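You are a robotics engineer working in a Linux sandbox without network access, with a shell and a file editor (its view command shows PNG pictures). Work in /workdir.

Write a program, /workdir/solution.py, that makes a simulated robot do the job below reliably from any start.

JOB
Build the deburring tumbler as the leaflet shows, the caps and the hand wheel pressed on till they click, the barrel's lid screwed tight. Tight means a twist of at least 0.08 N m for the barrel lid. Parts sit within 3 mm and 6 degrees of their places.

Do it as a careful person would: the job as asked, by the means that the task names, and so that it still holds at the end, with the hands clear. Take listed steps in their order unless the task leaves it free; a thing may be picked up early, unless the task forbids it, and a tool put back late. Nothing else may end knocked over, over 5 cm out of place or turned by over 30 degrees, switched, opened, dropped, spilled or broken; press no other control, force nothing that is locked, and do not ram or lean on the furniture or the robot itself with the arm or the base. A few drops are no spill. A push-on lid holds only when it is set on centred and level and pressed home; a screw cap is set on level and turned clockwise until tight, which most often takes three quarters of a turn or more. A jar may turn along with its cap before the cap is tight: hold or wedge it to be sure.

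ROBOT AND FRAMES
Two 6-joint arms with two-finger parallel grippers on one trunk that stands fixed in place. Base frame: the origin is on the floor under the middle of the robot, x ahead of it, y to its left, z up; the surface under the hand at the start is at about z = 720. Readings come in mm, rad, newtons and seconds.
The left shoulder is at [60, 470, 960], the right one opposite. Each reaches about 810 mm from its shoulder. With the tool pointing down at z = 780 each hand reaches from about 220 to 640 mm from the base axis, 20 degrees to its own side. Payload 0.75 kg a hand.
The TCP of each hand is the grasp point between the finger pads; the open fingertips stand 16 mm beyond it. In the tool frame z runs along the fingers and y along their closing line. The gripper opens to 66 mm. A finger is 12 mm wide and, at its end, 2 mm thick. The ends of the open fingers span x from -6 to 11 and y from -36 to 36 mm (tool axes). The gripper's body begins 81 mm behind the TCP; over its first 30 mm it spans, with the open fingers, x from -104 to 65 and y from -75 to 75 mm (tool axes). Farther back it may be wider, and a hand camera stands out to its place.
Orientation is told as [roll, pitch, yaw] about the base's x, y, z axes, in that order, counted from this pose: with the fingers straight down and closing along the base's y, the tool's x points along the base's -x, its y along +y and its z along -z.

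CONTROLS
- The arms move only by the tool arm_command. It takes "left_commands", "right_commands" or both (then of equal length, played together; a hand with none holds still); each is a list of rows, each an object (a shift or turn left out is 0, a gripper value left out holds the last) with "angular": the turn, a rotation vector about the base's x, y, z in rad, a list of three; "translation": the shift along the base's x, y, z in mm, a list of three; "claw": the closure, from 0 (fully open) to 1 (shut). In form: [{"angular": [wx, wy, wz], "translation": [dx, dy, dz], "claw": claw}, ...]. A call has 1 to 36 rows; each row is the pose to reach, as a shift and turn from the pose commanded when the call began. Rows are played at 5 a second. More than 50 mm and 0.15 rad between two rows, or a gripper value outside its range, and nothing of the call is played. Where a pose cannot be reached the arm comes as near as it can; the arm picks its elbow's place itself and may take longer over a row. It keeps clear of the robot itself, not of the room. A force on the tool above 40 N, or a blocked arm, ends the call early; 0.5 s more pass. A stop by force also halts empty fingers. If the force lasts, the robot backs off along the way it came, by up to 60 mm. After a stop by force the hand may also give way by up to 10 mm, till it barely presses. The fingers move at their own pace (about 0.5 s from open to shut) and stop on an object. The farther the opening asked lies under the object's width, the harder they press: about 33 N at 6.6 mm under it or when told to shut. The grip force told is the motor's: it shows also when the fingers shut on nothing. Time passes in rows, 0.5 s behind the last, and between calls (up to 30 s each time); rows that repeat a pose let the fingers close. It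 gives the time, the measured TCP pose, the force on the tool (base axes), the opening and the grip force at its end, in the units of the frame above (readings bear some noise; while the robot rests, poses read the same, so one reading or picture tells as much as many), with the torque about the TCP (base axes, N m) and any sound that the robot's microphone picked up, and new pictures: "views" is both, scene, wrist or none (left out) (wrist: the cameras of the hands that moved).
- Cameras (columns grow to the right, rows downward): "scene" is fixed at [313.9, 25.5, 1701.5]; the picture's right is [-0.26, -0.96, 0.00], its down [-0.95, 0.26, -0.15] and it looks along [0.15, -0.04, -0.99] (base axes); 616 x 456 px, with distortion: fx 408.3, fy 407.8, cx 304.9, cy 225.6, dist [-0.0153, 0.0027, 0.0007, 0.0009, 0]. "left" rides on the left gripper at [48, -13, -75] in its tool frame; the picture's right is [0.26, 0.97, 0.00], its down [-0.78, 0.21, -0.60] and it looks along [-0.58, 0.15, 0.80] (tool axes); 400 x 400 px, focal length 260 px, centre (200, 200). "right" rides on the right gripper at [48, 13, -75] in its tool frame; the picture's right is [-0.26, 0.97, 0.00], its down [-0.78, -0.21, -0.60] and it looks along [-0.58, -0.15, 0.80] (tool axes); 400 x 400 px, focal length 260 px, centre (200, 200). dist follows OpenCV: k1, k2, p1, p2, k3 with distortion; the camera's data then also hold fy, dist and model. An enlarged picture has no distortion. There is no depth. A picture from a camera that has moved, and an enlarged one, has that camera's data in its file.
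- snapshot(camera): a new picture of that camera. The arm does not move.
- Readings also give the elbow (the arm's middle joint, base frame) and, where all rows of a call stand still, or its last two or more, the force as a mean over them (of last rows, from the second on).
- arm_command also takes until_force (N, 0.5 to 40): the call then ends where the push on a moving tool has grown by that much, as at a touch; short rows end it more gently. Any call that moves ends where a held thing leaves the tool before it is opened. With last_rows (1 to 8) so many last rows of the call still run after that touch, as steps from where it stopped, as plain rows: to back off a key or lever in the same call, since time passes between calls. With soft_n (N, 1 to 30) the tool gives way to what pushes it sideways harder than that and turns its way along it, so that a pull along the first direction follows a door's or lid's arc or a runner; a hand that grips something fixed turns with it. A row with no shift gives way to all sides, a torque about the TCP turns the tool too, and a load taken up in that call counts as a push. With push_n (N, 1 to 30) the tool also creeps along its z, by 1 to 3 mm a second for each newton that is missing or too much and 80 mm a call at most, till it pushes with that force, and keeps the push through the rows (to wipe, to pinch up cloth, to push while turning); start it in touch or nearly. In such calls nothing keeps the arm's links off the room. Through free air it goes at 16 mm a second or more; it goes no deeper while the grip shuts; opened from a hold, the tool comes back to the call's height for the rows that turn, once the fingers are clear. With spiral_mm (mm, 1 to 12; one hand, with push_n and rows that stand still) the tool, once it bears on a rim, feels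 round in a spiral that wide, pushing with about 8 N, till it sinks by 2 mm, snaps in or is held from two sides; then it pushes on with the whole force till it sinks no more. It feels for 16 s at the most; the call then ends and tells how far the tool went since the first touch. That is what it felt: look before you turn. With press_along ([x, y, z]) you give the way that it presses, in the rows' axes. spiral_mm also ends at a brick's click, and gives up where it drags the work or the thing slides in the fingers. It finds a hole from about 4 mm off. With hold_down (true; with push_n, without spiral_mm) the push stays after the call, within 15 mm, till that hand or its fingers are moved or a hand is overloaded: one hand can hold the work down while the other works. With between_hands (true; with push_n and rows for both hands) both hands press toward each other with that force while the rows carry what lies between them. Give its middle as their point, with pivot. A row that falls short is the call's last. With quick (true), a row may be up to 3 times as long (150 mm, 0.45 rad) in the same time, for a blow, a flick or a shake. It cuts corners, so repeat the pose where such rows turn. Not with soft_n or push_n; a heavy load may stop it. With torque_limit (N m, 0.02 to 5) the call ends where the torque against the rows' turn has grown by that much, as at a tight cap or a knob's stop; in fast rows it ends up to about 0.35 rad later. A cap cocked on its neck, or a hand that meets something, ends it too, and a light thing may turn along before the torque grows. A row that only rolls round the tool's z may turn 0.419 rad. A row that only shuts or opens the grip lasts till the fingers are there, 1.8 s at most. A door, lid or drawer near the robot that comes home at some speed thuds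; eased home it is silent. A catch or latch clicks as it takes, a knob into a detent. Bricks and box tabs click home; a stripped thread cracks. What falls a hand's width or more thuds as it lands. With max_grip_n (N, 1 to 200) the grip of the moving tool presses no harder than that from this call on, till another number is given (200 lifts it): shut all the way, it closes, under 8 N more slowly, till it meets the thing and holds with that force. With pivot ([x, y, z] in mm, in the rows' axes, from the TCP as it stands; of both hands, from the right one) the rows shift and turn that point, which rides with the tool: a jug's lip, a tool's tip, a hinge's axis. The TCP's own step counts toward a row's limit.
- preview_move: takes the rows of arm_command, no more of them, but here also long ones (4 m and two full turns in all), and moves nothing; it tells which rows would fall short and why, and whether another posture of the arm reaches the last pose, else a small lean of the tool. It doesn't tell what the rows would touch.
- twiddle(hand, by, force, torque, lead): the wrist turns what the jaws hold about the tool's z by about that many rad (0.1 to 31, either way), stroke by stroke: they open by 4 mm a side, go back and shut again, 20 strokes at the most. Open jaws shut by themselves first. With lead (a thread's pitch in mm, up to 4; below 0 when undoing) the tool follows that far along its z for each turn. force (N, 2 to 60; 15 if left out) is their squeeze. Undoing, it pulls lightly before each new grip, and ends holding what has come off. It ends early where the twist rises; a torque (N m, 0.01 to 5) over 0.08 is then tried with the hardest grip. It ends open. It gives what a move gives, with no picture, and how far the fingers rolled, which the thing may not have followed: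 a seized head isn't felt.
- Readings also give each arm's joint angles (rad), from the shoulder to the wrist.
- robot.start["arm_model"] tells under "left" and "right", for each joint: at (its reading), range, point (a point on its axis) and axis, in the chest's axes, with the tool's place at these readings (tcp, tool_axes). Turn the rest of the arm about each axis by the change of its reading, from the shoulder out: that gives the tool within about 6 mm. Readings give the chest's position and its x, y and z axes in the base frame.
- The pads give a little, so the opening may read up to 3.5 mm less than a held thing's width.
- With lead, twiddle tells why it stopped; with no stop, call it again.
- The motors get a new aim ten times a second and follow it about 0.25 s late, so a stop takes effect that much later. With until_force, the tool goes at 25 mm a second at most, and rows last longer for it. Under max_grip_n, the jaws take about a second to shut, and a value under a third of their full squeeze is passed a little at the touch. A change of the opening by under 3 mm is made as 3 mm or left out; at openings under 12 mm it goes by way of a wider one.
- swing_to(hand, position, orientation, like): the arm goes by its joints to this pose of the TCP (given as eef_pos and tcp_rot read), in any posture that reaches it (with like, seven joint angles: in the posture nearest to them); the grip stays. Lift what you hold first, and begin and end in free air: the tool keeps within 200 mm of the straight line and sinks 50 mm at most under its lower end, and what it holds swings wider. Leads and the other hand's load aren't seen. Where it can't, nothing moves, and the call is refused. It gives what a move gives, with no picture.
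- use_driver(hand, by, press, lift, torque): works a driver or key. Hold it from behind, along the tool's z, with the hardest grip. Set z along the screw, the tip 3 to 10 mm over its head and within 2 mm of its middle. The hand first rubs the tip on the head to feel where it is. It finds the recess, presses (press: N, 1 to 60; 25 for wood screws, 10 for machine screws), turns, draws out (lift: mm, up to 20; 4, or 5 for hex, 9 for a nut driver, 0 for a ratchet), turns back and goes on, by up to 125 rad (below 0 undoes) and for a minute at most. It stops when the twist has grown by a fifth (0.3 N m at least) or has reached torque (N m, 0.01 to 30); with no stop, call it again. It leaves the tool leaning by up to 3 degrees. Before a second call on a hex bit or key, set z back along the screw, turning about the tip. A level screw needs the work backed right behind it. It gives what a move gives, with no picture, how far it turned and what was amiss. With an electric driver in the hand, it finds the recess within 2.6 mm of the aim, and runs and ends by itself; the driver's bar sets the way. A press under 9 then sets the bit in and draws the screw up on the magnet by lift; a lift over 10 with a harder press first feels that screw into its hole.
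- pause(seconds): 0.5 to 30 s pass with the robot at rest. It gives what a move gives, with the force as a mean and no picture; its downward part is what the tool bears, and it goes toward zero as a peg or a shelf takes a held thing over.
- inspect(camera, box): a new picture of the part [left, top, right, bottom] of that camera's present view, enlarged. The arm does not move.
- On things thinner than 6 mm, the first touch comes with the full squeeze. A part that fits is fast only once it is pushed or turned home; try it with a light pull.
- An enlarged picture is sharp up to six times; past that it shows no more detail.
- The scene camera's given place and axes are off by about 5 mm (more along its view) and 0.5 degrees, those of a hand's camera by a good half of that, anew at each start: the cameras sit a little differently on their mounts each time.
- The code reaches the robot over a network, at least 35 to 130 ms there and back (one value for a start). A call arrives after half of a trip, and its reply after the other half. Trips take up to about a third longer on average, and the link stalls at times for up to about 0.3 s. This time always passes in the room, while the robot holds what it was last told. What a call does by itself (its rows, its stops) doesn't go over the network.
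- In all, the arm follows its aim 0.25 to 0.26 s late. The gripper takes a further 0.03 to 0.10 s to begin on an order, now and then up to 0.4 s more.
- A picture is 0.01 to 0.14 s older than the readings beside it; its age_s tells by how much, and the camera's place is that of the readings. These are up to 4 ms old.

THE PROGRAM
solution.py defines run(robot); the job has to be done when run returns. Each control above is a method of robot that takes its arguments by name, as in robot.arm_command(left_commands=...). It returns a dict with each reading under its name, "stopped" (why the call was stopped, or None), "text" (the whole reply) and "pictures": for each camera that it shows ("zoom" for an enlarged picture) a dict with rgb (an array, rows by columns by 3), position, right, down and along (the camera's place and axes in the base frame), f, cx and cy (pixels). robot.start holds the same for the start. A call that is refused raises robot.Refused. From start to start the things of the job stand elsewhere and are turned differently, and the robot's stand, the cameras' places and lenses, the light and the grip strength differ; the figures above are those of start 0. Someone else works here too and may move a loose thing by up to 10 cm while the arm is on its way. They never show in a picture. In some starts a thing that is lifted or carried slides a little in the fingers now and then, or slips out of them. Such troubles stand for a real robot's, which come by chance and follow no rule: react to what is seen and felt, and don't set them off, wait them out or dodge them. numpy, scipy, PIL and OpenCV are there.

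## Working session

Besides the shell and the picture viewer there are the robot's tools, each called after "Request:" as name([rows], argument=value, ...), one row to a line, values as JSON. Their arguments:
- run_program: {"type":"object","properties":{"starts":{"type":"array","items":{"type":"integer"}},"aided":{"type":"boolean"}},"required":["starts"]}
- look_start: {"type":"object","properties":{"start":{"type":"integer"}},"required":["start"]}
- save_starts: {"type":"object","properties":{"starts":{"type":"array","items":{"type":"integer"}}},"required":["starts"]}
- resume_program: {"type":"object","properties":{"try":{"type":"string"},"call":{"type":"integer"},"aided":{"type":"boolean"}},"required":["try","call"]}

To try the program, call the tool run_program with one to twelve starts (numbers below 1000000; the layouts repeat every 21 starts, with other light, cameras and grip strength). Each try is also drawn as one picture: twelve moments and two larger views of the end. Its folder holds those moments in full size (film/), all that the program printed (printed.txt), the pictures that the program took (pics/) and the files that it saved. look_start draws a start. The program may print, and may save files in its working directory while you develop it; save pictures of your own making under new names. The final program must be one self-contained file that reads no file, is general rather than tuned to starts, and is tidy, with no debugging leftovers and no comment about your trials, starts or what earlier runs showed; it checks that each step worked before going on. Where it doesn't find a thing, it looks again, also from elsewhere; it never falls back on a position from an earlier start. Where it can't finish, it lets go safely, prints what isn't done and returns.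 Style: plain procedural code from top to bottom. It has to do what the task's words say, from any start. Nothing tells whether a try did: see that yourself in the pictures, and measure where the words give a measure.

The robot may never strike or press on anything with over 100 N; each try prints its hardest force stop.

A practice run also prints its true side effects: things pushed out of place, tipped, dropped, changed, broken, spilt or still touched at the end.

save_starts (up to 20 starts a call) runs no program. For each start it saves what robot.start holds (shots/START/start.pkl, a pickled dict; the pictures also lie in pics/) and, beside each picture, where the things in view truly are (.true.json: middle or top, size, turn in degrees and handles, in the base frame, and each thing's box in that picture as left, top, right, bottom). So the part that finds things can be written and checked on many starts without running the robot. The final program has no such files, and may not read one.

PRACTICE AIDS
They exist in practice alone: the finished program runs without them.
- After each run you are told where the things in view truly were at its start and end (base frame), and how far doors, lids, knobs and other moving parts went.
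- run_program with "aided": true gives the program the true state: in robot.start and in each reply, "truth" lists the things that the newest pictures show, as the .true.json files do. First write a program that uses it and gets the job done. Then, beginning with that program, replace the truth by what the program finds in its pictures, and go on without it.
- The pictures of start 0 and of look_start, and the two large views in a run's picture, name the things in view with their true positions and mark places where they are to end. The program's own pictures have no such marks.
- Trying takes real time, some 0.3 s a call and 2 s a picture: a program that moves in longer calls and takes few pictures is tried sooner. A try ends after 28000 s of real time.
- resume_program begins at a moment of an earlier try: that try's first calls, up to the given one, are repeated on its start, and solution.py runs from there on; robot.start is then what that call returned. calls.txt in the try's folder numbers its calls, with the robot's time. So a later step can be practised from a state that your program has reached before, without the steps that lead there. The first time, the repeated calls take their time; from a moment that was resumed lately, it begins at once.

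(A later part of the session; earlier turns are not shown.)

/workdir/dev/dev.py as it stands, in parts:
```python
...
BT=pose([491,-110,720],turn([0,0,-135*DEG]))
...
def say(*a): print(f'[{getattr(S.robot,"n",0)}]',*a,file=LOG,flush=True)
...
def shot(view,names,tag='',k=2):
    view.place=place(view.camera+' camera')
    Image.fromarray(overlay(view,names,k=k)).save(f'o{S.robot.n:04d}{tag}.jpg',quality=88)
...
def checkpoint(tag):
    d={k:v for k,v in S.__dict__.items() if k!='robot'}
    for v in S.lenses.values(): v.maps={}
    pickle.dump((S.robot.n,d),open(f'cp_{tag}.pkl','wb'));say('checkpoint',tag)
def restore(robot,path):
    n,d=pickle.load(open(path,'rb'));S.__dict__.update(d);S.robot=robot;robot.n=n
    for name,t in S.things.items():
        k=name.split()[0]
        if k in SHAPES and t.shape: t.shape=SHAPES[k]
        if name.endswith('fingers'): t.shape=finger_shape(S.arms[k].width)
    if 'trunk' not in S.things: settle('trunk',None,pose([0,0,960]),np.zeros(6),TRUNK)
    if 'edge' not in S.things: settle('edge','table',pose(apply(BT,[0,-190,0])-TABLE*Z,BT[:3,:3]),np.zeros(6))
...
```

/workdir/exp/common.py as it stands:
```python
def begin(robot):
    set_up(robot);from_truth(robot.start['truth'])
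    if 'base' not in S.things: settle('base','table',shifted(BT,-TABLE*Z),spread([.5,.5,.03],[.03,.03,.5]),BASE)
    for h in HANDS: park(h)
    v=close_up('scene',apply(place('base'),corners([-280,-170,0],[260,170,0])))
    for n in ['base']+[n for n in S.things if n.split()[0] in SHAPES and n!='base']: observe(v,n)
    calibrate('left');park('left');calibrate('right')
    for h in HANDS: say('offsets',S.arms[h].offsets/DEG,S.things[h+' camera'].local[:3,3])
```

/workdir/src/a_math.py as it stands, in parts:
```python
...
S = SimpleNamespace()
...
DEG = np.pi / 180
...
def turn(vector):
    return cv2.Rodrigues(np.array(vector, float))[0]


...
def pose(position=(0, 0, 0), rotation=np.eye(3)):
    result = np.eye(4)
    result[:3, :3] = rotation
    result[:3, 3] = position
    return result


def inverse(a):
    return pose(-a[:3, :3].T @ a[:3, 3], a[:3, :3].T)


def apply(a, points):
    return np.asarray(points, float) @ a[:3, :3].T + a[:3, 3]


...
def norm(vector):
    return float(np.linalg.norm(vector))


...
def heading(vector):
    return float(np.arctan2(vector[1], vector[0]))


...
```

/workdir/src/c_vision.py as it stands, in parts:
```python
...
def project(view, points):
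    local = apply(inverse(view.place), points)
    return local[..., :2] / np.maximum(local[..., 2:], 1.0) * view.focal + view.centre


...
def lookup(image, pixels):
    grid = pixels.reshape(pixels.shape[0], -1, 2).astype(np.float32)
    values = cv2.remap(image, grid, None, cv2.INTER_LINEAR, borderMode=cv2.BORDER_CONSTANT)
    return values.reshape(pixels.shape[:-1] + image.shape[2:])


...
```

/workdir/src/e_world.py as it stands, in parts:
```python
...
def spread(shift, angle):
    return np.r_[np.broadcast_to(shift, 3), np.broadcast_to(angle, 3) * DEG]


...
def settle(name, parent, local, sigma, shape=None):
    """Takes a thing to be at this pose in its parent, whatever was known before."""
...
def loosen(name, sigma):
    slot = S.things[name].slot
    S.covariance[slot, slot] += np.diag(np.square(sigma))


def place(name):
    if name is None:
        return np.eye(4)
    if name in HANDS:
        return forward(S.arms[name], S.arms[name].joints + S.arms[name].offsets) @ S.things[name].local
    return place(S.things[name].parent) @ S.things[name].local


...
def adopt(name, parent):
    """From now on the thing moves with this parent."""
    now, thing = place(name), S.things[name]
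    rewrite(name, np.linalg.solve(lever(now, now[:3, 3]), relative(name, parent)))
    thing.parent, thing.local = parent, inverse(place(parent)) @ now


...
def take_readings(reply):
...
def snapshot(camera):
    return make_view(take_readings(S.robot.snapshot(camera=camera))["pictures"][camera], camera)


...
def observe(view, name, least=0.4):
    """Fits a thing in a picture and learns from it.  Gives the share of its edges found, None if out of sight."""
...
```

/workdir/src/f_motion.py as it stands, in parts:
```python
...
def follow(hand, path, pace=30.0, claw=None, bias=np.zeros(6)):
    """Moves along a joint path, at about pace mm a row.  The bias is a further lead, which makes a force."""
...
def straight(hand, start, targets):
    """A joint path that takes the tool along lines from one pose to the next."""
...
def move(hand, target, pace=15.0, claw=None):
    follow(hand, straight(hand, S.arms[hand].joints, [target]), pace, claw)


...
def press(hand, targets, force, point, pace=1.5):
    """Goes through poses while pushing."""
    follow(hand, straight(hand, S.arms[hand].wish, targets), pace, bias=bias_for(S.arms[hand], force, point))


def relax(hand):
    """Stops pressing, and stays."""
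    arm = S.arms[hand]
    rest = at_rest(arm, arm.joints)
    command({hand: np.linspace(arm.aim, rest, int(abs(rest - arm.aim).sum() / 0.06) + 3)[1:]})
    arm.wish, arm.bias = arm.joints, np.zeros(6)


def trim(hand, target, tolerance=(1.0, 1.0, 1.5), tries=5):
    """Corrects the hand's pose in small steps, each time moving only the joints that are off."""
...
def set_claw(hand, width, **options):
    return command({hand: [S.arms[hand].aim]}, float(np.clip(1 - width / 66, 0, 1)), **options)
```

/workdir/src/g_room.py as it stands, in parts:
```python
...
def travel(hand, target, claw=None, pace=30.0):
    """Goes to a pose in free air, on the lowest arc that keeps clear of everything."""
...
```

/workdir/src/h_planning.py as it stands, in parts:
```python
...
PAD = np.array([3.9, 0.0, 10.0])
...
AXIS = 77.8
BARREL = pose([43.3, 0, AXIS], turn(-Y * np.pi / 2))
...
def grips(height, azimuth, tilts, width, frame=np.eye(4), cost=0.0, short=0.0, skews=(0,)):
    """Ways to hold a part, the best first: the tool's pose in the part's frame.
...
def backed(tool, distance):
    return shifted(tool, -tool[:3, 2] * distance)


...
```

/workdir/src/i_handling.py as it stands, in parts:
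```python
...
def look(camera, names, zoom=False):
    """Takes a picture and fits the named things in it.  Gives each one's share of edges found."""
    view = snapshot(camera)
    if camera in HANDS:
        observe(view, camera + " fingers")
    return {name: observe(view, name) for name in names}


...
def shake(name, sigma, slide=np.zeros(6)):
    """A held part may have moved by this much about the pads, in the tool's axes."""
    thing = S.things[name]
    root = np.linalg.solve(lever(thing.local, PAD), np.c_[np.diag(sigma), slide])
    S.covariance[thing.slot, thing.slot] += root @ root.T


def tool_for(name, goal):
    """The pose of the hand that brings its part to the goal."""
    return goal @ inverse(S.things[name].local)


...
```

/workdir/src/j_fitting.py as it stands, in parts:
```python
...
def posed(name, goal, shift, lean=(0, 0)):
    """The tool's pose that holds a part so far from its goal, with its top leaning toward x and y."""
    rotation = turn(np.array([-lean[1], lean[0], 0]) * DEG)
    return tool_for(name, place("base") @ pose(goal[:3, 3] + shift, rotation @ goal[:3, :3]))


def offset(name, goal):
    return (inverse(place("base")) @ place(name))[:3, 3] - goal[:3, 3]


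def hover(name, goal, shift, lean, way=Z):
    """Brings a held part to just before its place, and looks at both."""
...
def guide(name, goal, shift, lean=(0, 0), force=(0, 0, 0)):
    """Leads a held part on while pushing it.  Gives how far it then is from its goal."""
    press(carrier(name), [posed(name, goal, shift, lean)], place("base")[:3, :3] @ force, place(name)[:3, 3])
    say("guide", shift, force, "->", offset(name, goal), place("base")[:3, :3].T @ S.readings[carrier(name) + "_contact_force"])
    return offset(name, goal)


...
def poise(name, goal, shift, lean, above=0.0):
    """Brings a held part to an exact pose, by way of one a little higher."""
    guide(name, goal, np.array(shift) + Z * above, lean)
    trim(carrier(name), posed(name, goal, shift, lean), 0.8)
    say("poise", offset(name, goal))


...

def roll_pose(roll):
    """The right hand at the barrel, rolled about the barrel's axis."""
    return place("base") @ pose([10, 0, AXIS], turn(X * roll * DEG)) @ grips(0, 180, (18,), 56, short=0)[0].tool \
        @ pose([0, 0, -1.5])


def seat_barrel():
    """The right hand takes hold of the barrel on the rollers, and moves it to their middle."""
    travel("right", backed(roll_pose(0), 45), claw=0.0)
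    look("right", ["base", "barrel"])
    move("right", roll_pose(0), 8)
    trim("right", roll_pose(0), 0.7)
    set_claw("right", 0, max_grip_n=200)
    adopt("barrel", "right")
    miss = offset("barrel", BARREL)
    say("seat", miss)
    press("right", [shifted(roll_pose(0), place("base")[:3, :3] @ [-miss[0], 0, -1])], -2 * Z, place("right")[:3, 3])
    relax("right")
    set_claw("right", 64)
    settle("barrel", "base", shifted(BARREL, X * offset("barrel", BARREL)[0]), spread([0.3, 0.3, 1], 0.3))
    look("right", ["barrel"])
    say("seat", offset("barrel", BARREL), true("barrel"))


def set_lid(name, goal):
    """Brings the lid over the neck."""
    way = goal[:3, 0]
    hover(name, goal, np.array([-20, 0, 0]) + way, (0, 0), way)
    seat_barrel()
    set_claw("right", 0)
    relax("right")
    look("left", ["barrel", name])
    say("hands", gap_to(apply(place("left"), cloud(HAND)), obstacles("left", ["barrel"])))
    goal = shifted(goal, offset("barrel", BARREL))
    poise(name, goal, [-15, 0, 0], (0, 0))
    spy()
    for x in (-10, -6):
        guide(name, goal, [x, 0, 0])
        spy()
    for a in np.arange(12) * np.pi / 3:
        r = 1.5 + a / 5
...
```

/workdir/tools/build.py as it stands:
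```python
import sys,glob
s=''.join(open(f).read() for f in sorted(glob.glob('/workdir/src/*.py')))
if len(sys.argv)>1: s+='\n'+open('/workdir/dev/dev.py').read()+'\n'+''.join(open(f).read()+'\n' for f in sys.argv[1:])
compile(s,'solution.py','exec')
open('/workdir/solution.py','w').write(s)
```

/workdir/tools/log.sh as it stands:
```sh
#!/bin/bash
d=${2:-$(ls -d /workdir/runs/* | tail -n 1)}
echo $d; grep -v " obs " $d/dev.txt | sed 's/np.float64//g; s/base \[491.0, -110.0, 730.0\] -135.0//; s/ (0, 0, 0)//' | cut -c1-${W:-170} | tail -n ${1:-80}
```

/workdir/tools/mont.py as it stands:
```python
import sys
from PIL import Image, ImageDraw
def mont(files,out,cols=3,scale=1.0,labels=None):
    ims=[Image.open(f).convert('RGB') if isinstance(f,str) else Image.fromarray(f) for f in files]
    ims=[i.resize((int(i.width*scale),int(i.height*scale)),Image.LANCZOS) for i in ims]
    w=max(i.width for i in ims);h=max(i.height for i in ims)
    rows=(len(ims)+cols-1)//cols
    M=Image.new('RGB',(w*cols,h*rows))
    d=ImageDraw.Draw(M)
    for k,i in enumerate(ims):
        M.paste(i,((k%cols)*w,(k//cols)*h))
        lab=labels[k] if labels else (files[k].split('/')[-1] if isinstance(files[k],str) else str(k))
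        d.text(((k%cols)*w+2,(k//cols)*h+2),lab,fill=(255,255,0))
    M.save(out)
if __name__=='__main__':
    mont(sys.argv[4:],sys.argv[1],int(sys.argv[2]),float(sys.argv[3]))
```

```bash
cd /workdir; cat > exp/e13.py <<'EOF'
def spy():
    v=snapshot('left');shot(v,['lid','barrel'],'s')
    t={x['name']:x for x in S.readings['truth']};b,l=t['tumbler barrel'],t['barrel lid']
    say('   spy',apply(inverse(BT),b['centre']).round(1),b['tilt'],apply(inverse(BT),l['centre']).round(1),l['tilt'],'left',offset('lid',goal))
def tq(tag):
    R=place('base')[:3,:3].T;r=S.readings
    T=inverse(place('base'))@place('right');L=inverse(place('base'))@place('left')
    say(tag,'roll %.1f'%(np.arctan2(T[1,2],-T[2,2])/DEG),apply(T,PAD),'F',R@r['right_contact_force'],'T',R@r['right_wrist_torque'],'w',r['right_grip_width'],r['right_grip_force'],'| left roll %.1f'%(np.arctan2(L[1,2],-L[2,2])/DEG),R@r['left_wrist_torque'])
def roll(a,b): follow('right',straight('right',S.arms['right'].joints,[roll_pose(r) for r in np.linspace(a,b,7)[1:]]),10)
def run(robot):
    global goal
    robot=rec.Rec(robot);restore(robot,'/workdir/runs/029_start5/cp_on.pkl');take_readings(robot.start)
    goal=pose([43.3-86,0,AXIS],turn(X*45*DEG)@turn(-Y*np.pi/2))
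    spy();tq('start')
    relax('left');set_claw('right',64)
    guide('lid',goal,[-3,0,0]);spy()
    now=0
    for k in range(14):
        roll(now,22);tq('back')
        set_claw('right',0,max_grip_n=7);tq('shut')
        if k<4: guide('lid',goal,[offset('lid',goal)[0],0,0],force=[2,0,0])
        roll(22,-22);now=-22;tq('turn')
        relax('left');relax('right')
        set_claw('right',64);spy()
    checkpoint('tight')
EOF
python3 tools/build.py exp/common.py exp/e13.py; tail -n 1 runs/029_start5/calls.txt
```

```text
553 777.7 s snapshot
```

Request:
resume_program(try="029_start5", call=553, aided=true)

```text
start 5: the program ran to its end; ended at 945 s after 107 calls; force stops 0; side effects: barrel lid is still touched; picture: runs/030_start5/film.png
truly, at the start (base frame, mm): chip pan middle [426.0, 12.0, 730.0], turned -134.0 degrees; bearing block middle [562.0, 150.0, 743.0], turned -115.0 degrees; bearing block middle [519.0, 102.0, 743.0], turned -143.0 degrees; bearing block middle [601.0, 116.0, 743.0], turned -137.0 degrees; bearing block middle [541.0, 60.0, 743.0], turned -129.0 degrees; drive roller middle [587.0, -166.0, 740.0], turned 137.0 degrees; idle roller middle [631.0, -192.0, 740.0], turned 137.0 degrees; tumbler barrel middle [658.0, 15.0, 769.0], turned 77.0 degrees; bearing cap middle [244.0, -158.0, 726.0], turned -144.0 degrees; bearing cap middle [282.0, -89.0, 726.0], turned -124.0 degrees; bearing cap middle [326.0, -209.0, 726.0], turned -115.0 degrees; bearing cap middle [346.0, -128.0, 726.0], turned -148.0 degrees; hand wheel middle [499.0, -274.0, 729.0], turned 75.0 degrees; barrel lid middle [349.0, -287.0, 727.0], turned 76.0 degrees; tumbler base middle [491.0, -110.0, 730.0], turned -135.0 degrees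; roller rest middle [612.0, -174.0, 731.0], turned -133.0 degrees
truly, at the end (base frame, mm): chip pan middle [490.0, -110.0, 740.0], turned -135.0 degrees; bearing block middle [528.0, -44.0, 753.0], turned -135.0 degrees; bearing block middle [425.0, -145.0, 753.0], turned -135.0 degrees; drive roller middle [469.0, -102.0, 767.0], turned 135.0 degrees; idle roller middle [507.0, -124.0, 767.0], turned 135.0 degrees; tumbler barrel middle [504.0, -100.0, 809.0], turned 127.0 degrees; bearing cap middle [557.0, -73.0, 773.0], turned 45.0 degrees; bearing cap middle [528.0, -44.0, 773.0], turned -135.0 degrees; bearing cap middle [455.0, -176.0, 773.0], turned -135.0 degrees; bearing cap middle [425.0, -145.0, 773.0], turned -135.0 degrees; hand wheel middle [406.0, -165.0, 767.0], turned 135.0 degrees; barrel lid middle [536.0, -69.0, 808.0], turned 134.0 degrees; tumbler base middle [491.0, -110.0, 730.0], turned -135.0 degrees; roller rest middle [613.0, -176.0, 731.0], turned -133.0 degrees; buckle prong middle [741.0, 127.0, 727.0], turned -147.0 degrees; leaflet middle [684.0, -344.0, 853.0], turned -134.0 degrees
```

```bash
cd /workdir; W=170 tools/log.sh 80; cat $(ls -d runs/* | tail -n 1)/printed.txt | tail
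```

```text
/workdir/runs/030_start5
[554]    spy [-6.4  0.7 79. ] 89 [-55.9  -0.7  79. ] 89 left [-4.34 -0.1   2.16]
[554] start roll 0.1 [13.44  1.54 79.03] F [1.49 0.49 1.3 ] T [0.01 0.01 0.02] w 55.0 32.7 | left roll 45.0 [ 0.23 -0.09  0.1 ]
[557] guide [-3, 0, 0] -> [-4.19  0.66  1.82] [  0.03 -12.52   5.49]
[558]    spy [-6.4  0.7 78. ] 89 [-56.6   0.   79. ] 89 left [-4.19  0.66  1.82]
[559] back roll 21.9 [11.9  -0.23 78.09] F [6.01 0.33 1.8 ] T [-0.12  0.16  0.02] w 64.0 0.0 | left roll 45.2 [ 0.18 -0.06  0.03]
[560] shut roll 22.2 [11.88  0.82 78.38] F [0.78 0.21 2.7 ] T [ 0.15 -0.23 -0.13] w 55.4 9.3 | left roll 45.2 [ 0.15 -0.05  0.09]
[561] guide [(-4.235802236625986), 0, 0] [2, 0, 0] -> [-4.39  0.49  1.39] [-2.83  1.28  3.1 ]
[562] turn roll -22.2 [11.47  1.13 79.54] F [13.21 -3.23  5.4 ] T [0.19 0.08 0.  ] w 55.4 9.1 | left roll 45.4 [ 0.15 -0.04  0.  ]
[566]    spy [-7.8 -0.7 79. ] 89 [-56.6   0.   80. ] 89 left [-4.56  0.26  2.39]
[567] back roll 21.9 [10.94 -0.7  78.4 ] F [3.32 0.34 2.  ] T [-0.15  0.16  0.02] w 64.3 0.0 | left roll 45.2 [0.06 0.17 0.  ]
[568] shut roll 22.1 [12.26  0.05 77.57] F [4.18 1.75 2.1 ] T [ 0.16 -0.08 -0.01] w 55.4 8.9 | left roll 45.2 [0.02 0.06 0.02]
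[569] guide [(-4.615442981430519), 0, 0] [2, 0, 0] -> [-4.51  0.65  2.45] [ -1.47 -16.12   5.69]
[570] turn roll -21.7 [12.37  0.78 78.09] F [10.67 -3.22  2.5 ] T [0.26 0.12 0.07] w 55.4 9.0 | left roll 45.3 [ 0.07 -0.   -0.08]
[574]    spy [-9.2  0.7 80. ] 90 [-57.3   0.7  80. ] 90 left [-5.28  1.55  3.07]
[575] back roll 21.8 [11.34 -0.01 77.96] F [4.95 1.11 2.7 ] T [-0.11  0.13  0.04] w 64.3 0.1 | left roll 45.4 [0.05 0.11 0.  ]
[576] shut roll 22.4 [11.76  1.01 77.75] F [1.77 0.77 2.3 ] T [ 0.15 -0.23 -0.07] w 55.2 9.7 | left roll 45.3 [0.04 0.12 0.08]
[577] guide [(-5.269853146220086), 0, 0] [2, 0, 0] -> [-5.41  0.43  2.3 ] [-3.69 19.04 -5.49]
[578] turn roll -21.8 [12.28 -0.72 77.76] F [ 9.4  -1.94  2.1 ] T [ 0.11 -0.06  0.15] w 55.2 9.4 | left roll 45.1 [-0.12 -0.09 -0.15]
[582]    spy [-9.9  0.  81. ] 90 [-58.   0.  81.] 90 left [-5.86  0.42  3.6 ]
[583] back roll 21.8 [10.04 -0.24 79.06] F [3.33 1.33 1.8 ] T [-0.13  0.17  0.01] w 64.2 0.0 | left roll 45.2 [-0.02  0.09  0.  ]
[584] shut roll 22.2 [11.15  0.45 78.39] F [0.85 0.42 2.5 ] T [-0.1 -0.1 -0.1] w 55.4 8.6 | left roll 45.2 [ 0.    0.08 -0.01]
[585] guide [(-6.198972085902923), 0, 0] [2, 0, 0] -> [-5.98  0.25  2.92] [-2.99 -4.8   4.79]
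[586] turn roll -21.9 [12.75 -0.08 76.94] F [12.64 -3.79  1.4 ] T [0.16 0.13 0.  ] w 55.4 9.4 | left roll 45.3 [ 0.01 -0.18 -0.03]
[590]    spy [-9.9  0.  80. ] 90 [-57.3   0.7  80. ] 90 left [-5.39  0.91  3.06]
[591] back roll 22.1 [10.72 -0.39 79.3 ] F [5.16 0.05 1.8 ] T [-0.07  0.2   0.07] w 64.3 0.0 | left roll 45.2 [0.11 0.08 0.11]
[592] shut roll 22.2 [11.66  0.86 77.99] F [ 6.93 -0.02  1.9 ] T [-0.01  0.23  0.08] w 55.4 9.6 | left roll 45.2 [-0.19  0.02 -0.2 ]
[593] turn roll -21.6 [10.91  0.5  78.47] F [ 9.82 -2.65  1.7 ] T [0.21 0.18 0.13] w 55.4 9.1 | left roll 45.4 [-0.04 -0.1  -0.2 ]
[597]    spy [-10.6   0.7  81. ] 90 [-58.7   0.7  81. ] 90 left [-6.06  1.48  3.74]
[598] back roll 21.8 [10.05  0.36 78.78] F [3.47 2.04 2.4 ] T [-0.13  0.14  0.04] w 64.3 0.0 | left roll 45.5 [0.08 0.09 0.02]
[599] shut roll 22.1 [11.07  1.38 78.06] F [2.62 0.91 3.2 ] T [ 0.11 -0.18 -0.06] w 55.5 8.7 | left roll 45.6 [0.06 0.13 0.06]
[600] turn roll -21.8 [10.68  0.17 77.93] F [ 7.63 -2.43  1.7 ] T [0.23 0.13 0.05] w 55.4 9.8 | left roll 45.6 [ 0.01  0.04 -0.13]
[604]    spy [-12.    0.7  82. ] 90 [-59.4   1.4  82. ] 90 left [-7.31  1.63  4.57]
[605] back roll 21.8 [10.7  -0.93 78.18] F [4.31 0.76 2.  ] T [-0.12  0.18  0.08] w 64.3 0.1 | left roll 45.6 [0.1  0.04 0.13]
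[606] shut roll 22.2 [10.8   1.38 78.38] F [-0.49  0.49  2.  ] T [ 0.06 -0.22 -0.09] w 55.5 8.8 | left roll 45.5 [-0.18 -0.01 -0.16]
[607] turn roll -21.7 [10.59  0.03 78.45] F [ 6.43 -1.36  1.4 ] T [0.16 0.01 0.11] w 55.5 9.0 | left roll 45.6 [-0.22 -0.05 -0.26]
[611]    spy [-13.4   0.7  82. ] 90 [-60.1   0.7  82. ] 90 left [-7.84  1.68  5.14]
[612] back roll 21.8 [ 9.45 -0.84 79.28] F [ 0.78 -0.36  2.5 ] T [-0.11  0.09 -0.02] w 64.5 0.1 | left roll 45.6 [-0.1   0.03 -0.12]
[613] shut roll 22.2 [10.8   1.15 78.52] F [1.56 0.56 2.1 ] T [-0.08 -0.11 -0.03] w 55.5 8.7 | left roll 45.5 [-0.11  0.06 -0.1 ]
[614] turn roll -22.0 [10.56 -0.09 78.08] F [ 8.76 -2.43  1.9 ] T [0.19 0.11 0.08] w 55.5 9.2 | left roll 45.6 [-0.13 -0.06 -0.22]
[618]    spy [-13.4   0.7  82. ] 90 [-60.1   0.7  83. ] 90 left [-7.94  1.6   5.12]
[619] back roll 21.7 [ 9.63 -0.82 79.84] F [ 2.61 -0.5   2.  ] T [-0.16  0.16  0.01] w 64.3 0.0 | left roll 45.7 [0.06 0.12 0.01]
[620] shut roll 22.2 [11.2   1.03 78.83] F [ 6.01 -0.23  2.4 ] T [-0.11 -0.02 -0.06] w 55.5 8.2 | left roll 45.6 [0.04 0.13 0.  ]
[621] turn roll -21.8 [10.7  -0.33 78.33] F [11.16 -4.14  3.5 ] T [0.23 0.1  0.04] w 55.7 8.7 | left roll 45.7 [-0.01  0.06 -0.09]
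[625]    spy [-13.4   0.7  82. ] 89 [-60.1   0.7  83. ] 89 left [-8.17  1.53  5.43]
[626] back roll 21.8 [ 8.93 -0.94 79.89] F [ 2.12 -0.72  1.8 ] T [-0.15  0.19  0.02] w 63.7 0.1 | left roll 45.7 [-0.11 -0.1  -0.08]
[627] shut roll 22.1 [10.61  0.78 79.19] F [5.8  1.82 3.3 ] T [-0.08  0.16  0.09] w 55.7 7.0 | left roll 45.6 [-0.09 -0.01 -0.1 ]
[628] turn roll -21.8 [10.39  0.17 78.51] F [11.86 -4.    4.  ] T [0.2  0.15 0.01] w 55.7 6.9 | left roll 45.7 [-0.11 -0.04 -0.15]
[632]    spy [-13.4   0.7  82. ] 89 [-59.4   1.4  83. ] 89 left [-7.62  1.55  5.9 ]
[633] back roll 21.8 [12.36 -0.77 77.29] F [8.84 1.17 2.61] T [-0.15  0.2   0.07] w 63.7 0.0 | left roll 45.8 [0.19 0.13 0.15]
[634] shut roll 22.0 [11.53  1.13 77.95] F [ 7.  -0.1  3.4] T [0.08 0.11 0.02] w 55.7 7.0 | left roll 45.6 [0.14 0.11 0.15]
[635] turn roll -21.8 [10.67 -0.27 78.34] F [ 8.97 -2.36  3.  ] T [ 0.12 -0.01  0.14] w 55.7 6.2 | left roll 45.7 [ 0.08  0.01 -0.06]
[639]    spy [-14.8   0.7  83. ] 89 [-60.1   0.7  84. ] 89 left [-7.87  1.93  6.59]
[640] back roll 22.0 [10.37 -0.82 78.73] F [3.89 0.48 1.1 ] T [-0.14  0.2   0.03] w 63.7 0.1 | left roll 45.8 [0.04 0.06 0.06]
[641] shut roll 22.0 [11.09  0.78 78.43] F [6.08 0.4  2.5 ] T [0.04 0.23 0.06] w 55.7 8.7 | left roll 45.6 [0.19 0.15 0.16]
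[642] turn roll -21.7 [11.2  -0.61 78.27] F [10.95 -3.22  1.  ] T [0.28 0.13 0.07] w 55.4 7.5 | left roll 45.7 [-0.04 -0.02 -0.05]
[646]    spy [-14.8   0.7  83. ] 89 [-59.4   1.4  84. ] 89 left [-7.53  1.72  6.98]
[647] back roll 21.7 [11.32 -0.59 78.16] F [5.94 0.4  2.4 ] T [-0.13  0.21  0.03] w 64.3 0.0 | left roll 45.7 [0.05 0.05 0.06]
[648] shut roll 22.3 [10.27  1.7  78.3 ] F [-0.63  0.92  2.2 ] T [ 0.1  -0.2  -0.16] w 55.4 9.6 | left roll 45.6 [0.08 0.06 0.1 ]
[649] turn roll -21.6 [11.73 -0.98 76.41] F [ 9.89 -3.85  0.2 ] T [ 0.28  0.08 -0.02] w 54.4 5.5 | left roll 45.8 [-0.16 -0.16  0.01]
[653]    spy [-15.6   1.4  86. ] 90 [-60.1   2.1  86. ] 90 left [-8.46  2.71  9.39]
[654] back roll 21.8 [10.8   0.3  78.76] F [4.24 0.55 1.9 ] T [-0.13  0.19  0.04] w 64.3 0.5 | left roll 46.0 [0.1  0.13 0.09]
[655] shut roll 22.2 [11.23  3.44 78.4 ] F [3.61 1.47 3.3 ] T [ 0.04 -0.08  0.01] w 55.0 7.3 | left roll 45.9 [0.06 0.14 0.02]
[656] turn roll -21.8 [11.58 -2.94 75.61] F [ 9.18 -4.7   0.  ] T [ 0.32  0.09 -0.06] w 52.6 5.2 | left roll 46.1 [-0.16 -0.12 -0.03]
[660]    spy [-16.3   2.1  89. ] 92 [-60.8   2.8  88. ] 92 left [-8.55  3.52 11.07]
[660] checkpoint tight
```

```bash
cd /workdir/runs/030_start5; python3 ../../tools/mont.py ../../v/m.jpg 3 0.6 o0554s.jpg o0590s.jpg o0625s.jpg o0646s.jpg o0653s.jpg o0660s.jpg; cat printed.txt | tail -n 3
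```

```text
(no output)
```

View /workdir/v/m.jpg

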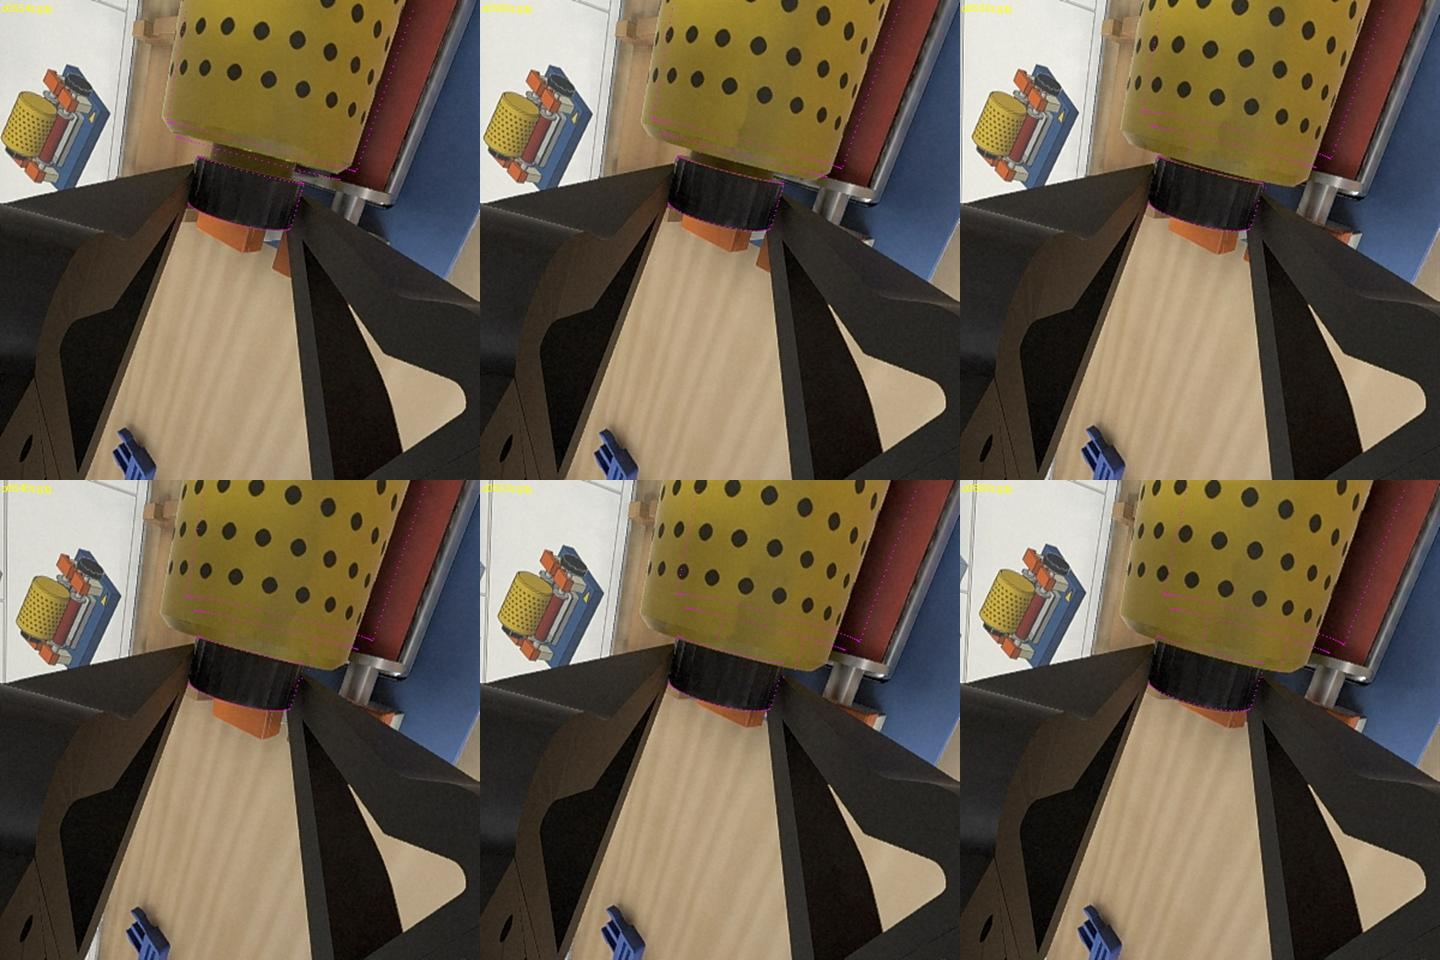

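```bash
cd /workdir; python3 - <<'EOF'
p='src/j_fitting.py';s=open(p).read()
s=s[:s.index('def roll_pose')]
s+='''def roll_pose(roll):
    """The right hand at the barrel, rolled about the barrel's axis."""
    return backed(place("base") @ pose([10, 0, AXIS], turn(X * roll * DEG)) @ grips(0, 180, (18,), 56)[0].tool, 1.0)


def roll_hand(start, end):
    follow("right", straight("right", S.arms["right"].wish, [roll_pose(roll) for roll in np.linspace(start, end, 7)]), 12)


def grip_barrel():
    """The right hand takes hold of the barrel on the rollers."""
    travel("right", backed(roll_pose(0), 45), claw=0.0)
    look("right", ["base", "barrel"])
    move("right", roll_pose(0), 8)
    trim("right", roll_pose(0), 0.7)
    set_claw("right", 0)
    adopt("barrel", "right")
    shake("barrel", spread([0.3, 1, 0.5], [1, 0.3, 1]))
    look("right", ["barrel"])
    say("grip", offset("barrel", BARREL))


def set_lid(name, goal, error):
    """Hooks the lid's near edge over the neck, and pushes the lid on."""
    way = goal[:3, 0]
    look("left", ["barrel", name])
    mouth = pose(apply(inverse(place("base")) @ place("barrel"), [0, 0, 98]) + error, goal[:3, :3])
    say("mouth", mouth[:3, 3])
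    leaning = pose(mouth[:3, 3], turn(np.cross(way, X) * 10 * DEG) @ goal[:3, :3])
    poise(name, leaning, 2.5 * way - 5 * X, (0, 0))
    guide(name, leaning, 2.5 * way + 3 * X, force=X)
    guide(name, leaning, -1.5 * way + 3 * X, force=2 * X - 3 * way)
    guide(name, mouth, -0.5 * way + 7 * X, force=3 * X)
    return guide(name, mouth, 7 * X, force=3 * X)[0] > 3.5, mouth


def dots(view):
    """Where the barrel's dots are, on the side that faces the camera."""
    angles, heights = np.meshgrid(np.arange(-40, 40.1) * DEG, np.arange(56, 80, 0.5))
    angles = angles + heading(apply(inverse(place("barrel")), view.place[:3, 3]))
    points = apply(place("barrel"), np.dstack([28 * np.cos(angles), 28 * np.sin(angles), heights]))
    shade = np.log(lookup(view.image[..., 0], project(view, points)) + 8)
    shade = cv2.GaussianBlur(shade, (0, 0), 1) - cv2.GaussianBlur(shade, (0, 0), 6)
    return shade / norm(shade)
'''
open(p,'w').write(s)
EOF
cat > exp/e12.py <<'EOF'
def spy():
    v=snapshot('left');shot(v,['lid','barrel'],'s')
    t={x['name']:x for x in S.readings['truth']};b,l=t['tumbler barrel'],t['barrel lid']
    say('   spy',apply(inverse(BT),b['centre']).round(1),b['tilt'],apply(inverse(BT),l['centre']).round(1),l['tilt'])
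def run(robot):
    robot=rec.Rec(robot);restore(robot,'/workdir/runs/027_start5/cp_lid.pkl');take_readings(robot.start)
    goal=pose([43.3-86.5,0,AXIS],turn(X*45*DEG)@turn(-Y*np.pi/2));way=goal[:3,0];n='lid'
    hover(n,goal,-20*X+2*way,(0,0),way)
    grip_barrel()
    press('right',[tool_for('barrel',place('base')@pose(BARREL[:3,3],(inverse(place('base'))@place('barrel'))[:3,:3]))],np.zeros(3),place('right')[:3,3])
    say('seat',offset('barrel',BARREL))
    side=np.cross(way,X)
    for e in (0*X,1.5*side,-1.5*side,1.5*way,-1.5*way,0*X):
        ok,mouth=set_lid(n,goal,e);spy();say('=====',e,ok)
        if e is not None:
            guide(n,mouth,7*X)
            if guide(n,mouth,-8*X)[0]>-3:
                if guide(n,mouth,-8*X,force=-2*X)[0]>-3: say('stuck');break
                guide(n,mouth,-8*X)
    checkpoint('on')
EOF
python3 tools/build.py exp/common.py exp/e12.py
```

```text
(no output)
```

Request:
resume_program(try="027_start5", call=513, aided=true)

```text
start 5: the program ran to its end; ended at 789 s after 33 calls; force stops 0; side effects: barrel is still touched; barrel lid is still touched; picture: runs/031_start5/film.png
truly, at the start (base frame, mm): chip pan middle [426.0, 12.0, 730.0], turned -134.0 degrees; bearing block middle [562.0, 150.0, 743.0], turned -115.0 degrees; bearing block middle [519.0, 102.0, 743.0], turned -143.0 degrees; bearing block middle [601.0, 116.0, 743.0], turned -137.0 degrees; bearing block middle [541.0, 60.0, 743.0], turned -129.0 degrees; drive roller middle [587.0, -166.0, 740.0], turned 137.0 degrees; idle roller middle [631.0, -192.0, 740.0], turned 137.0 degrees; tumbler barrel middle [658.0, 15.0, 769.0], turned 77.0 degrees; bearing cap middle [244.0, -158.0, 726.0], turned -144.0 degrees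; bearing cap middle [282.0, -89.0, 726.0], turned -124.0 degrees; bearing cap middle [326.0, -209.0, 726.0], turned -115.0 degrees; bearing cap middle [346.0, -128.0, 726.0], turned -148.0 degrees; hand wheel middle [499.0, -274.0, 729.0], turned 75.0 degrees; barrel lid middle [349.0, -287.0, 727.0], turned 76.0 degrees; tumbler base middle [491.0, -110.0, 730.0], turned -135.0 degrees; roller rest middle [612.0, -174.0, 731.0], turned -133.0 degrees
truly, at the end (base frame, mm): chip pan middle [490.0, -110.0, 740.0], turned -135.0 degrees; bearing block middle [557.0, -73.0, 753.0], turned -135.0 degrees; bearing block middle [527.0, -44.0, 753.0], turned -135.0 degrees; bearing block middle [425.0, -146.0, 753.0], turned -135.0 degrees; drive roller middle [469.0, -102.0, 767.0], turned 135.0 degrees; idle roller middle [506.0, -125.0, 767.0], turned 135.0 degrees; tumbler barrel middle [496.0, -105.0, 802.0], turned -37.0 degrees; bearing cap middle [557.0, -73.0, 773.0], turned 45.0 degrees; bearing cap middle [527.0, -44.0, 773.0], turned -135.0 degrees; bearing cap middle [455.0, -175.0, 773.0], turned -135.0 degrees; bearing cap middle [425.0, -146.0, 773.0], turned -135.0 degrees; hand wheel middle [405.0, -165.0, 767.0], turned 135.0 degrees; barrel lid middle [531.0, -70.0, 803.0], turned 135.0 degrees; tumbler base middle [491.0, -110.0, 730.0], turned -135.0 degrees; roller rest middle [613.0, -176.0, 731.0], turned -133.0 degrees; buckle prong middle [741.0, 127.0, 727.0], turned -147.0 degrees
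```

```bash
cd /workdir; W=170 tools/log.sh 90; cat $(ls -d runs/* | tail -n 1)/printed.txt | tail
```

```text
/workdir/runs/031_start5
[516] held True
[517] hover [-20.78  -1.5    0.57]
[522] grip [-2.76 -0.52  0.93]
[523] seat [-1.  -0.6  0.7]
[524] mouth [-55.78  -0.08  81.54]
[525] guide [-5.   -1.77  1.77] -> [-5.86 -0.76  1.19] [-1.22 15.71 -5.19]
[527] poise [-5.1  -2.13  1.01]
[528] guide [ 3.   -1.77  1.77] [1. 0. 0.] -> [ 3.04 -1.23  2.63] [-1.98 -1.27  1.4 ]
[529] guide [ 3.    1.06 -1.06] [ 2.    2.12 -2.12] -> [ 5.22  1.26 -1.41] [ -1.96 -14.92   5.49]
[530] guide [ 7.    0.35 -0.35] [3. 0. 0.] -> [ 9.7   0.02 -0.95] [ -0.68 -14.5    2.89]
[531] guide [7. 0. 0.] [3. 0. 0.] -> [ 9.77 -0.55 -1.18] [-3.15 10.13 -7.49]
[532]    spy [-4.9 -0.7 79. ] 90 [-54.4  -0.7  79. ] 90
[532] ===== [0. 0. 0.] True
[533] guide [7. 0. 0.] -> [ 9.68 -0.61 -0.8 ] [-0.31 14.08 -6.59]
[534] guide [-8. -0. -0.] -> [ 8.89 -0.39  0.56] [ 3.17 -4.75  1.8 ]
[535] guide [-8. -0. -0.] [-2. -0. -0.] -> [-28.47   1.93   0.21] [-0.38 -7.14  2.49]
[536] guide [-8. -0. -0.] -> [-11.68   1.89   0.66] [0.07 1.06 1.7 ]
[537] mouth [-54.82   1.06  85.17]
[538] guide [-5.   -1.77  1.77] -> [-4.74 -1.38  1.98] [-1.14 19.17 -4.78]
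[538] poise [-4.74 -1.38  1.98]
[539] guide [ 3.   -1.77  1.77] [1. 0. 0.] -> [-0.22 -1.54  2.  ] [-2.93 11.19 -5.79]
[540] guide [ 3.    1.06 -1.06] [ 2.    2.12 -2.12] -> [ 6.58  0.31 -3.35] [ -1.25 -15.91   4.09]
[541] guide [ 7.    0.35 -0.35] [3. 0. 0.] -> [ 8.18 -0.28 -2.03] [ -1.75 -17.39   3.28]
[542] guide [7. 0. 0.] [3. 0. 0.] -> [ 8.21 -0.87 -2.15] [-4.05 16.71 -7.29]
[543]    spy [-6.4  0.7 81. ] 89 [-55.2   0.   82. ] 89
[543] ===== [-0.    1.06  1.06] True
[544] guide [7. 0. 0.] -> [ 8.29 -0.87 -1.82] [-1.08 13.87 -6.89]
[545] guide [-8. -0. -0.] -> [ 7.59 -1.17 -0.5 ] [  2.43 -14.65   4.39]
[546] guide [-8. -0. -0.] [-2. -0. -0.] -> [ 7.52 -0.98 -0.26] [ 5.29 -5.18  3.3 ]
[546] stuck
[546] checkpoint on
```

```bash
cd /workdir; cat > exp/e13.py <<'EOF'
def tq(tag):
    R=place('base')[:3,:3].T;r=S.readings
    T=inverse(place('base'))@place('right');L=inverse(place('base'))@place('left')
    return f"roll {np.arctan2(T[1,2],-T[2,2])/DEG:.1f} {apply(T,PAD)} F{R@r['right_contact_force']} T{R@r['right_wrist_torque']} w{r['right_grip_width']} {r['right_grip_force']} | L {np.arctan2(L[1,2],-L[2,2])/DEG:.1f} {R@r['left_wrist_torque']}"
def run(robot):
    robot=rec.Rec(robot);restore(robot,'/workdir/runs/031_start5/cp_on.pkl');take_readings(robot.start)
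    goal=pose([43.3,0,AXIS],turn(X*45*DEG)@turn(-Y*np.pi/2));n='lid'
    settle("barrel", n, pose([0, 0, -92]), spread([0.3, 0.3, 1.5], [0.5, 0.5, 0]))
    relax('left');now=0;last=None;still=0;grip=[4,4,4,7,7,10,10,15,15,22,22,33,33];D=[]
    for k in range(36):
        set_claw('right',64)
        v=snapshot('left');loosen('barrel',spread([0,0,.5],0));observe(v,'barrel');seen=dots(v);D.append(seen)
        c=0 if last is None else float((seen*last).sum());last=seen
        still+=c>.7
        t={x['name']:x for x in S.readings['truth']};b,l=t['tumbler barrel'],t['barrel lid']
        say('same %.2f depth %.2f'%(c,S.things['barrel'].local[2,3]),apply(inverse(BT),b['centre']).round(1),b['tilt'],apply(inverse(BT),l['centre']).round(1),l['tilt'])
        if still>=len(grip): break
        press('left',[posed(n,goal,X*S.things['barrel'].local[2,3]-.5*Z)],np.zeros(3),place(n)[:3,3])
        roll_hand(now,22)
        set_claw('right',0,max_grip_n=grip[still])
        roll_hand(22,-22);now=-22;say('  ',grip[still],tq(''))
    pickle.dump(D,open('dots.pkl','wb'))
    checkpoint('tight')
EOF
python3 tools/build.py exp/common.py exp/e13.py
```

```text
(no output)
```

Request:
resume_program(try="031_start5", call=546, aided=true)

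```text
start 5: the program crashed; ended at 1036 s after 151 calls; force stops 0; side effects: barrel is still touched; barrel lid is still touched; picture: runs/032_start5/film.png
truly, at the start (base frame, mm): chip pan middle [426.0, 12.0, 730.0], turned -134.0 degrees; bearing block middle [562.0, 150.0, 743.0], turned -115.0 degrees; bearing block middle [519.0, 102.0, 743.0], turned -143.0 degrees; bearing block middle [601.0, 116.0, 743.0], turned -137.0 degrees; bearing block middle [541.0, 60.0, 743.0], turned -129.0 degrees; drive roller middle [587.0, -166.0, 740.0], turned 137.0 degrees; idle roller middle [631.0, -192.0, 740.0], turned 137.0 degrees; tumbler barrel middle [658.0, 15.0, 769.0], turned 77.0 degrees; bearing cap middle [244.0, -158.0, 726.0], turned -144.0 degrees; bearing cap middle [282.0, -89.0, 726.0], turned -124.0 degrees; bearing cap middle [326.0, -209.0, 726.0], turned -115.0 degrees; bearing cap middle [346.0, -128.0, 726.0], turned -148.0 degrees; hand wheel middle [499.0, -274.0, 729.0], turned 75.0 degrees; barrel lid middle [349.0, -287.0, 727.0], turned 76.0 degrees; tumbler base middle [491.0, -110.0, 730.0], turned -135.0 degrees; roller rest middle [612.0, -174.0, 731.0], turned -133.0 degrees
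truly, at the end (base frame, mm): chip pan middle [490.0, -110.0, 740.0], turned -135.0 degrees; bearing block middle [557.0, -73.0, 753.0], turned -135.0 degrees; bearing block middle [425.0, -146.0, 753.0], turned -135.0 degrees; bearing block middle [455.0, -176.0, 753.0], turned -135.0 degrees; drive roller middle [468.0, -103.0, 767.0], turned 135.0 degrees; idle roller middle [507.0, -124.0, 767.0], turned 135.0 degrees; tumbler barrel middle [496.0, -111.0, 828.0], turned -23.0 degrees; bearing cap middle [557.0, -73.0, 773.0], turned 45.0 degrees; bearing cap middle [527.0, -44.0, 773.0], turned -135.0 degrees; bearing cap middle [455.0, -176.0, 773.0], turned -135.0 degrees; bearing cap middle [425.0, -146.0, 773.0], turned -135.0 degrees; hand wheel middle [405.0, -166.0, 767.0], turned 135.0 degrees; barrel lid middle [514.0, -76.0, 805.0], turned 26.0 degrees; tumbler base middle [491.0, -110.0, 730.0], turned -135.0 degrees; roller rest middle [613.0, -176.0, 731.0], turned -133.0 degrees; buckle prong middle [741.0, 127.0, 727.0], turned -147.0 degrees
Traceback (most recent call last):
  File "solution.py", line 1591, in run
    roll_hand(22,-22);now=-22;say('  ',grip[still],tq(''))
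    ~~~~~~~~~^^^^^^^^
  File "solution.py", line 1433, in roll_hand
    follow("right", straight("right", S.arms["right"].wish, [roll_pose(roll) for roll in np.linspace(start, end, 7)]), 12)
    ~~~~~~^^^^^^^^^^^^^^^^^^^^^^^^^^^^^^^^^^^^^^^^^^^^^^^^^^^^^^^^^^^^^^^^^^^^^^^^^^^^^^^^^^^^^^^^^^^^^^^^^^^^^^^^^^^^^^^^
  File "solution.py", line 824, in follow
    raise Trouble(f"the {hand} arm did not get there: {reply['stopped'] or 'out of reach'}")
<run_path>.Trouble: the right arm did not get there: stopped in row 12 (left hand): the held thing left the tool; the commanded pose is now the measured one
```

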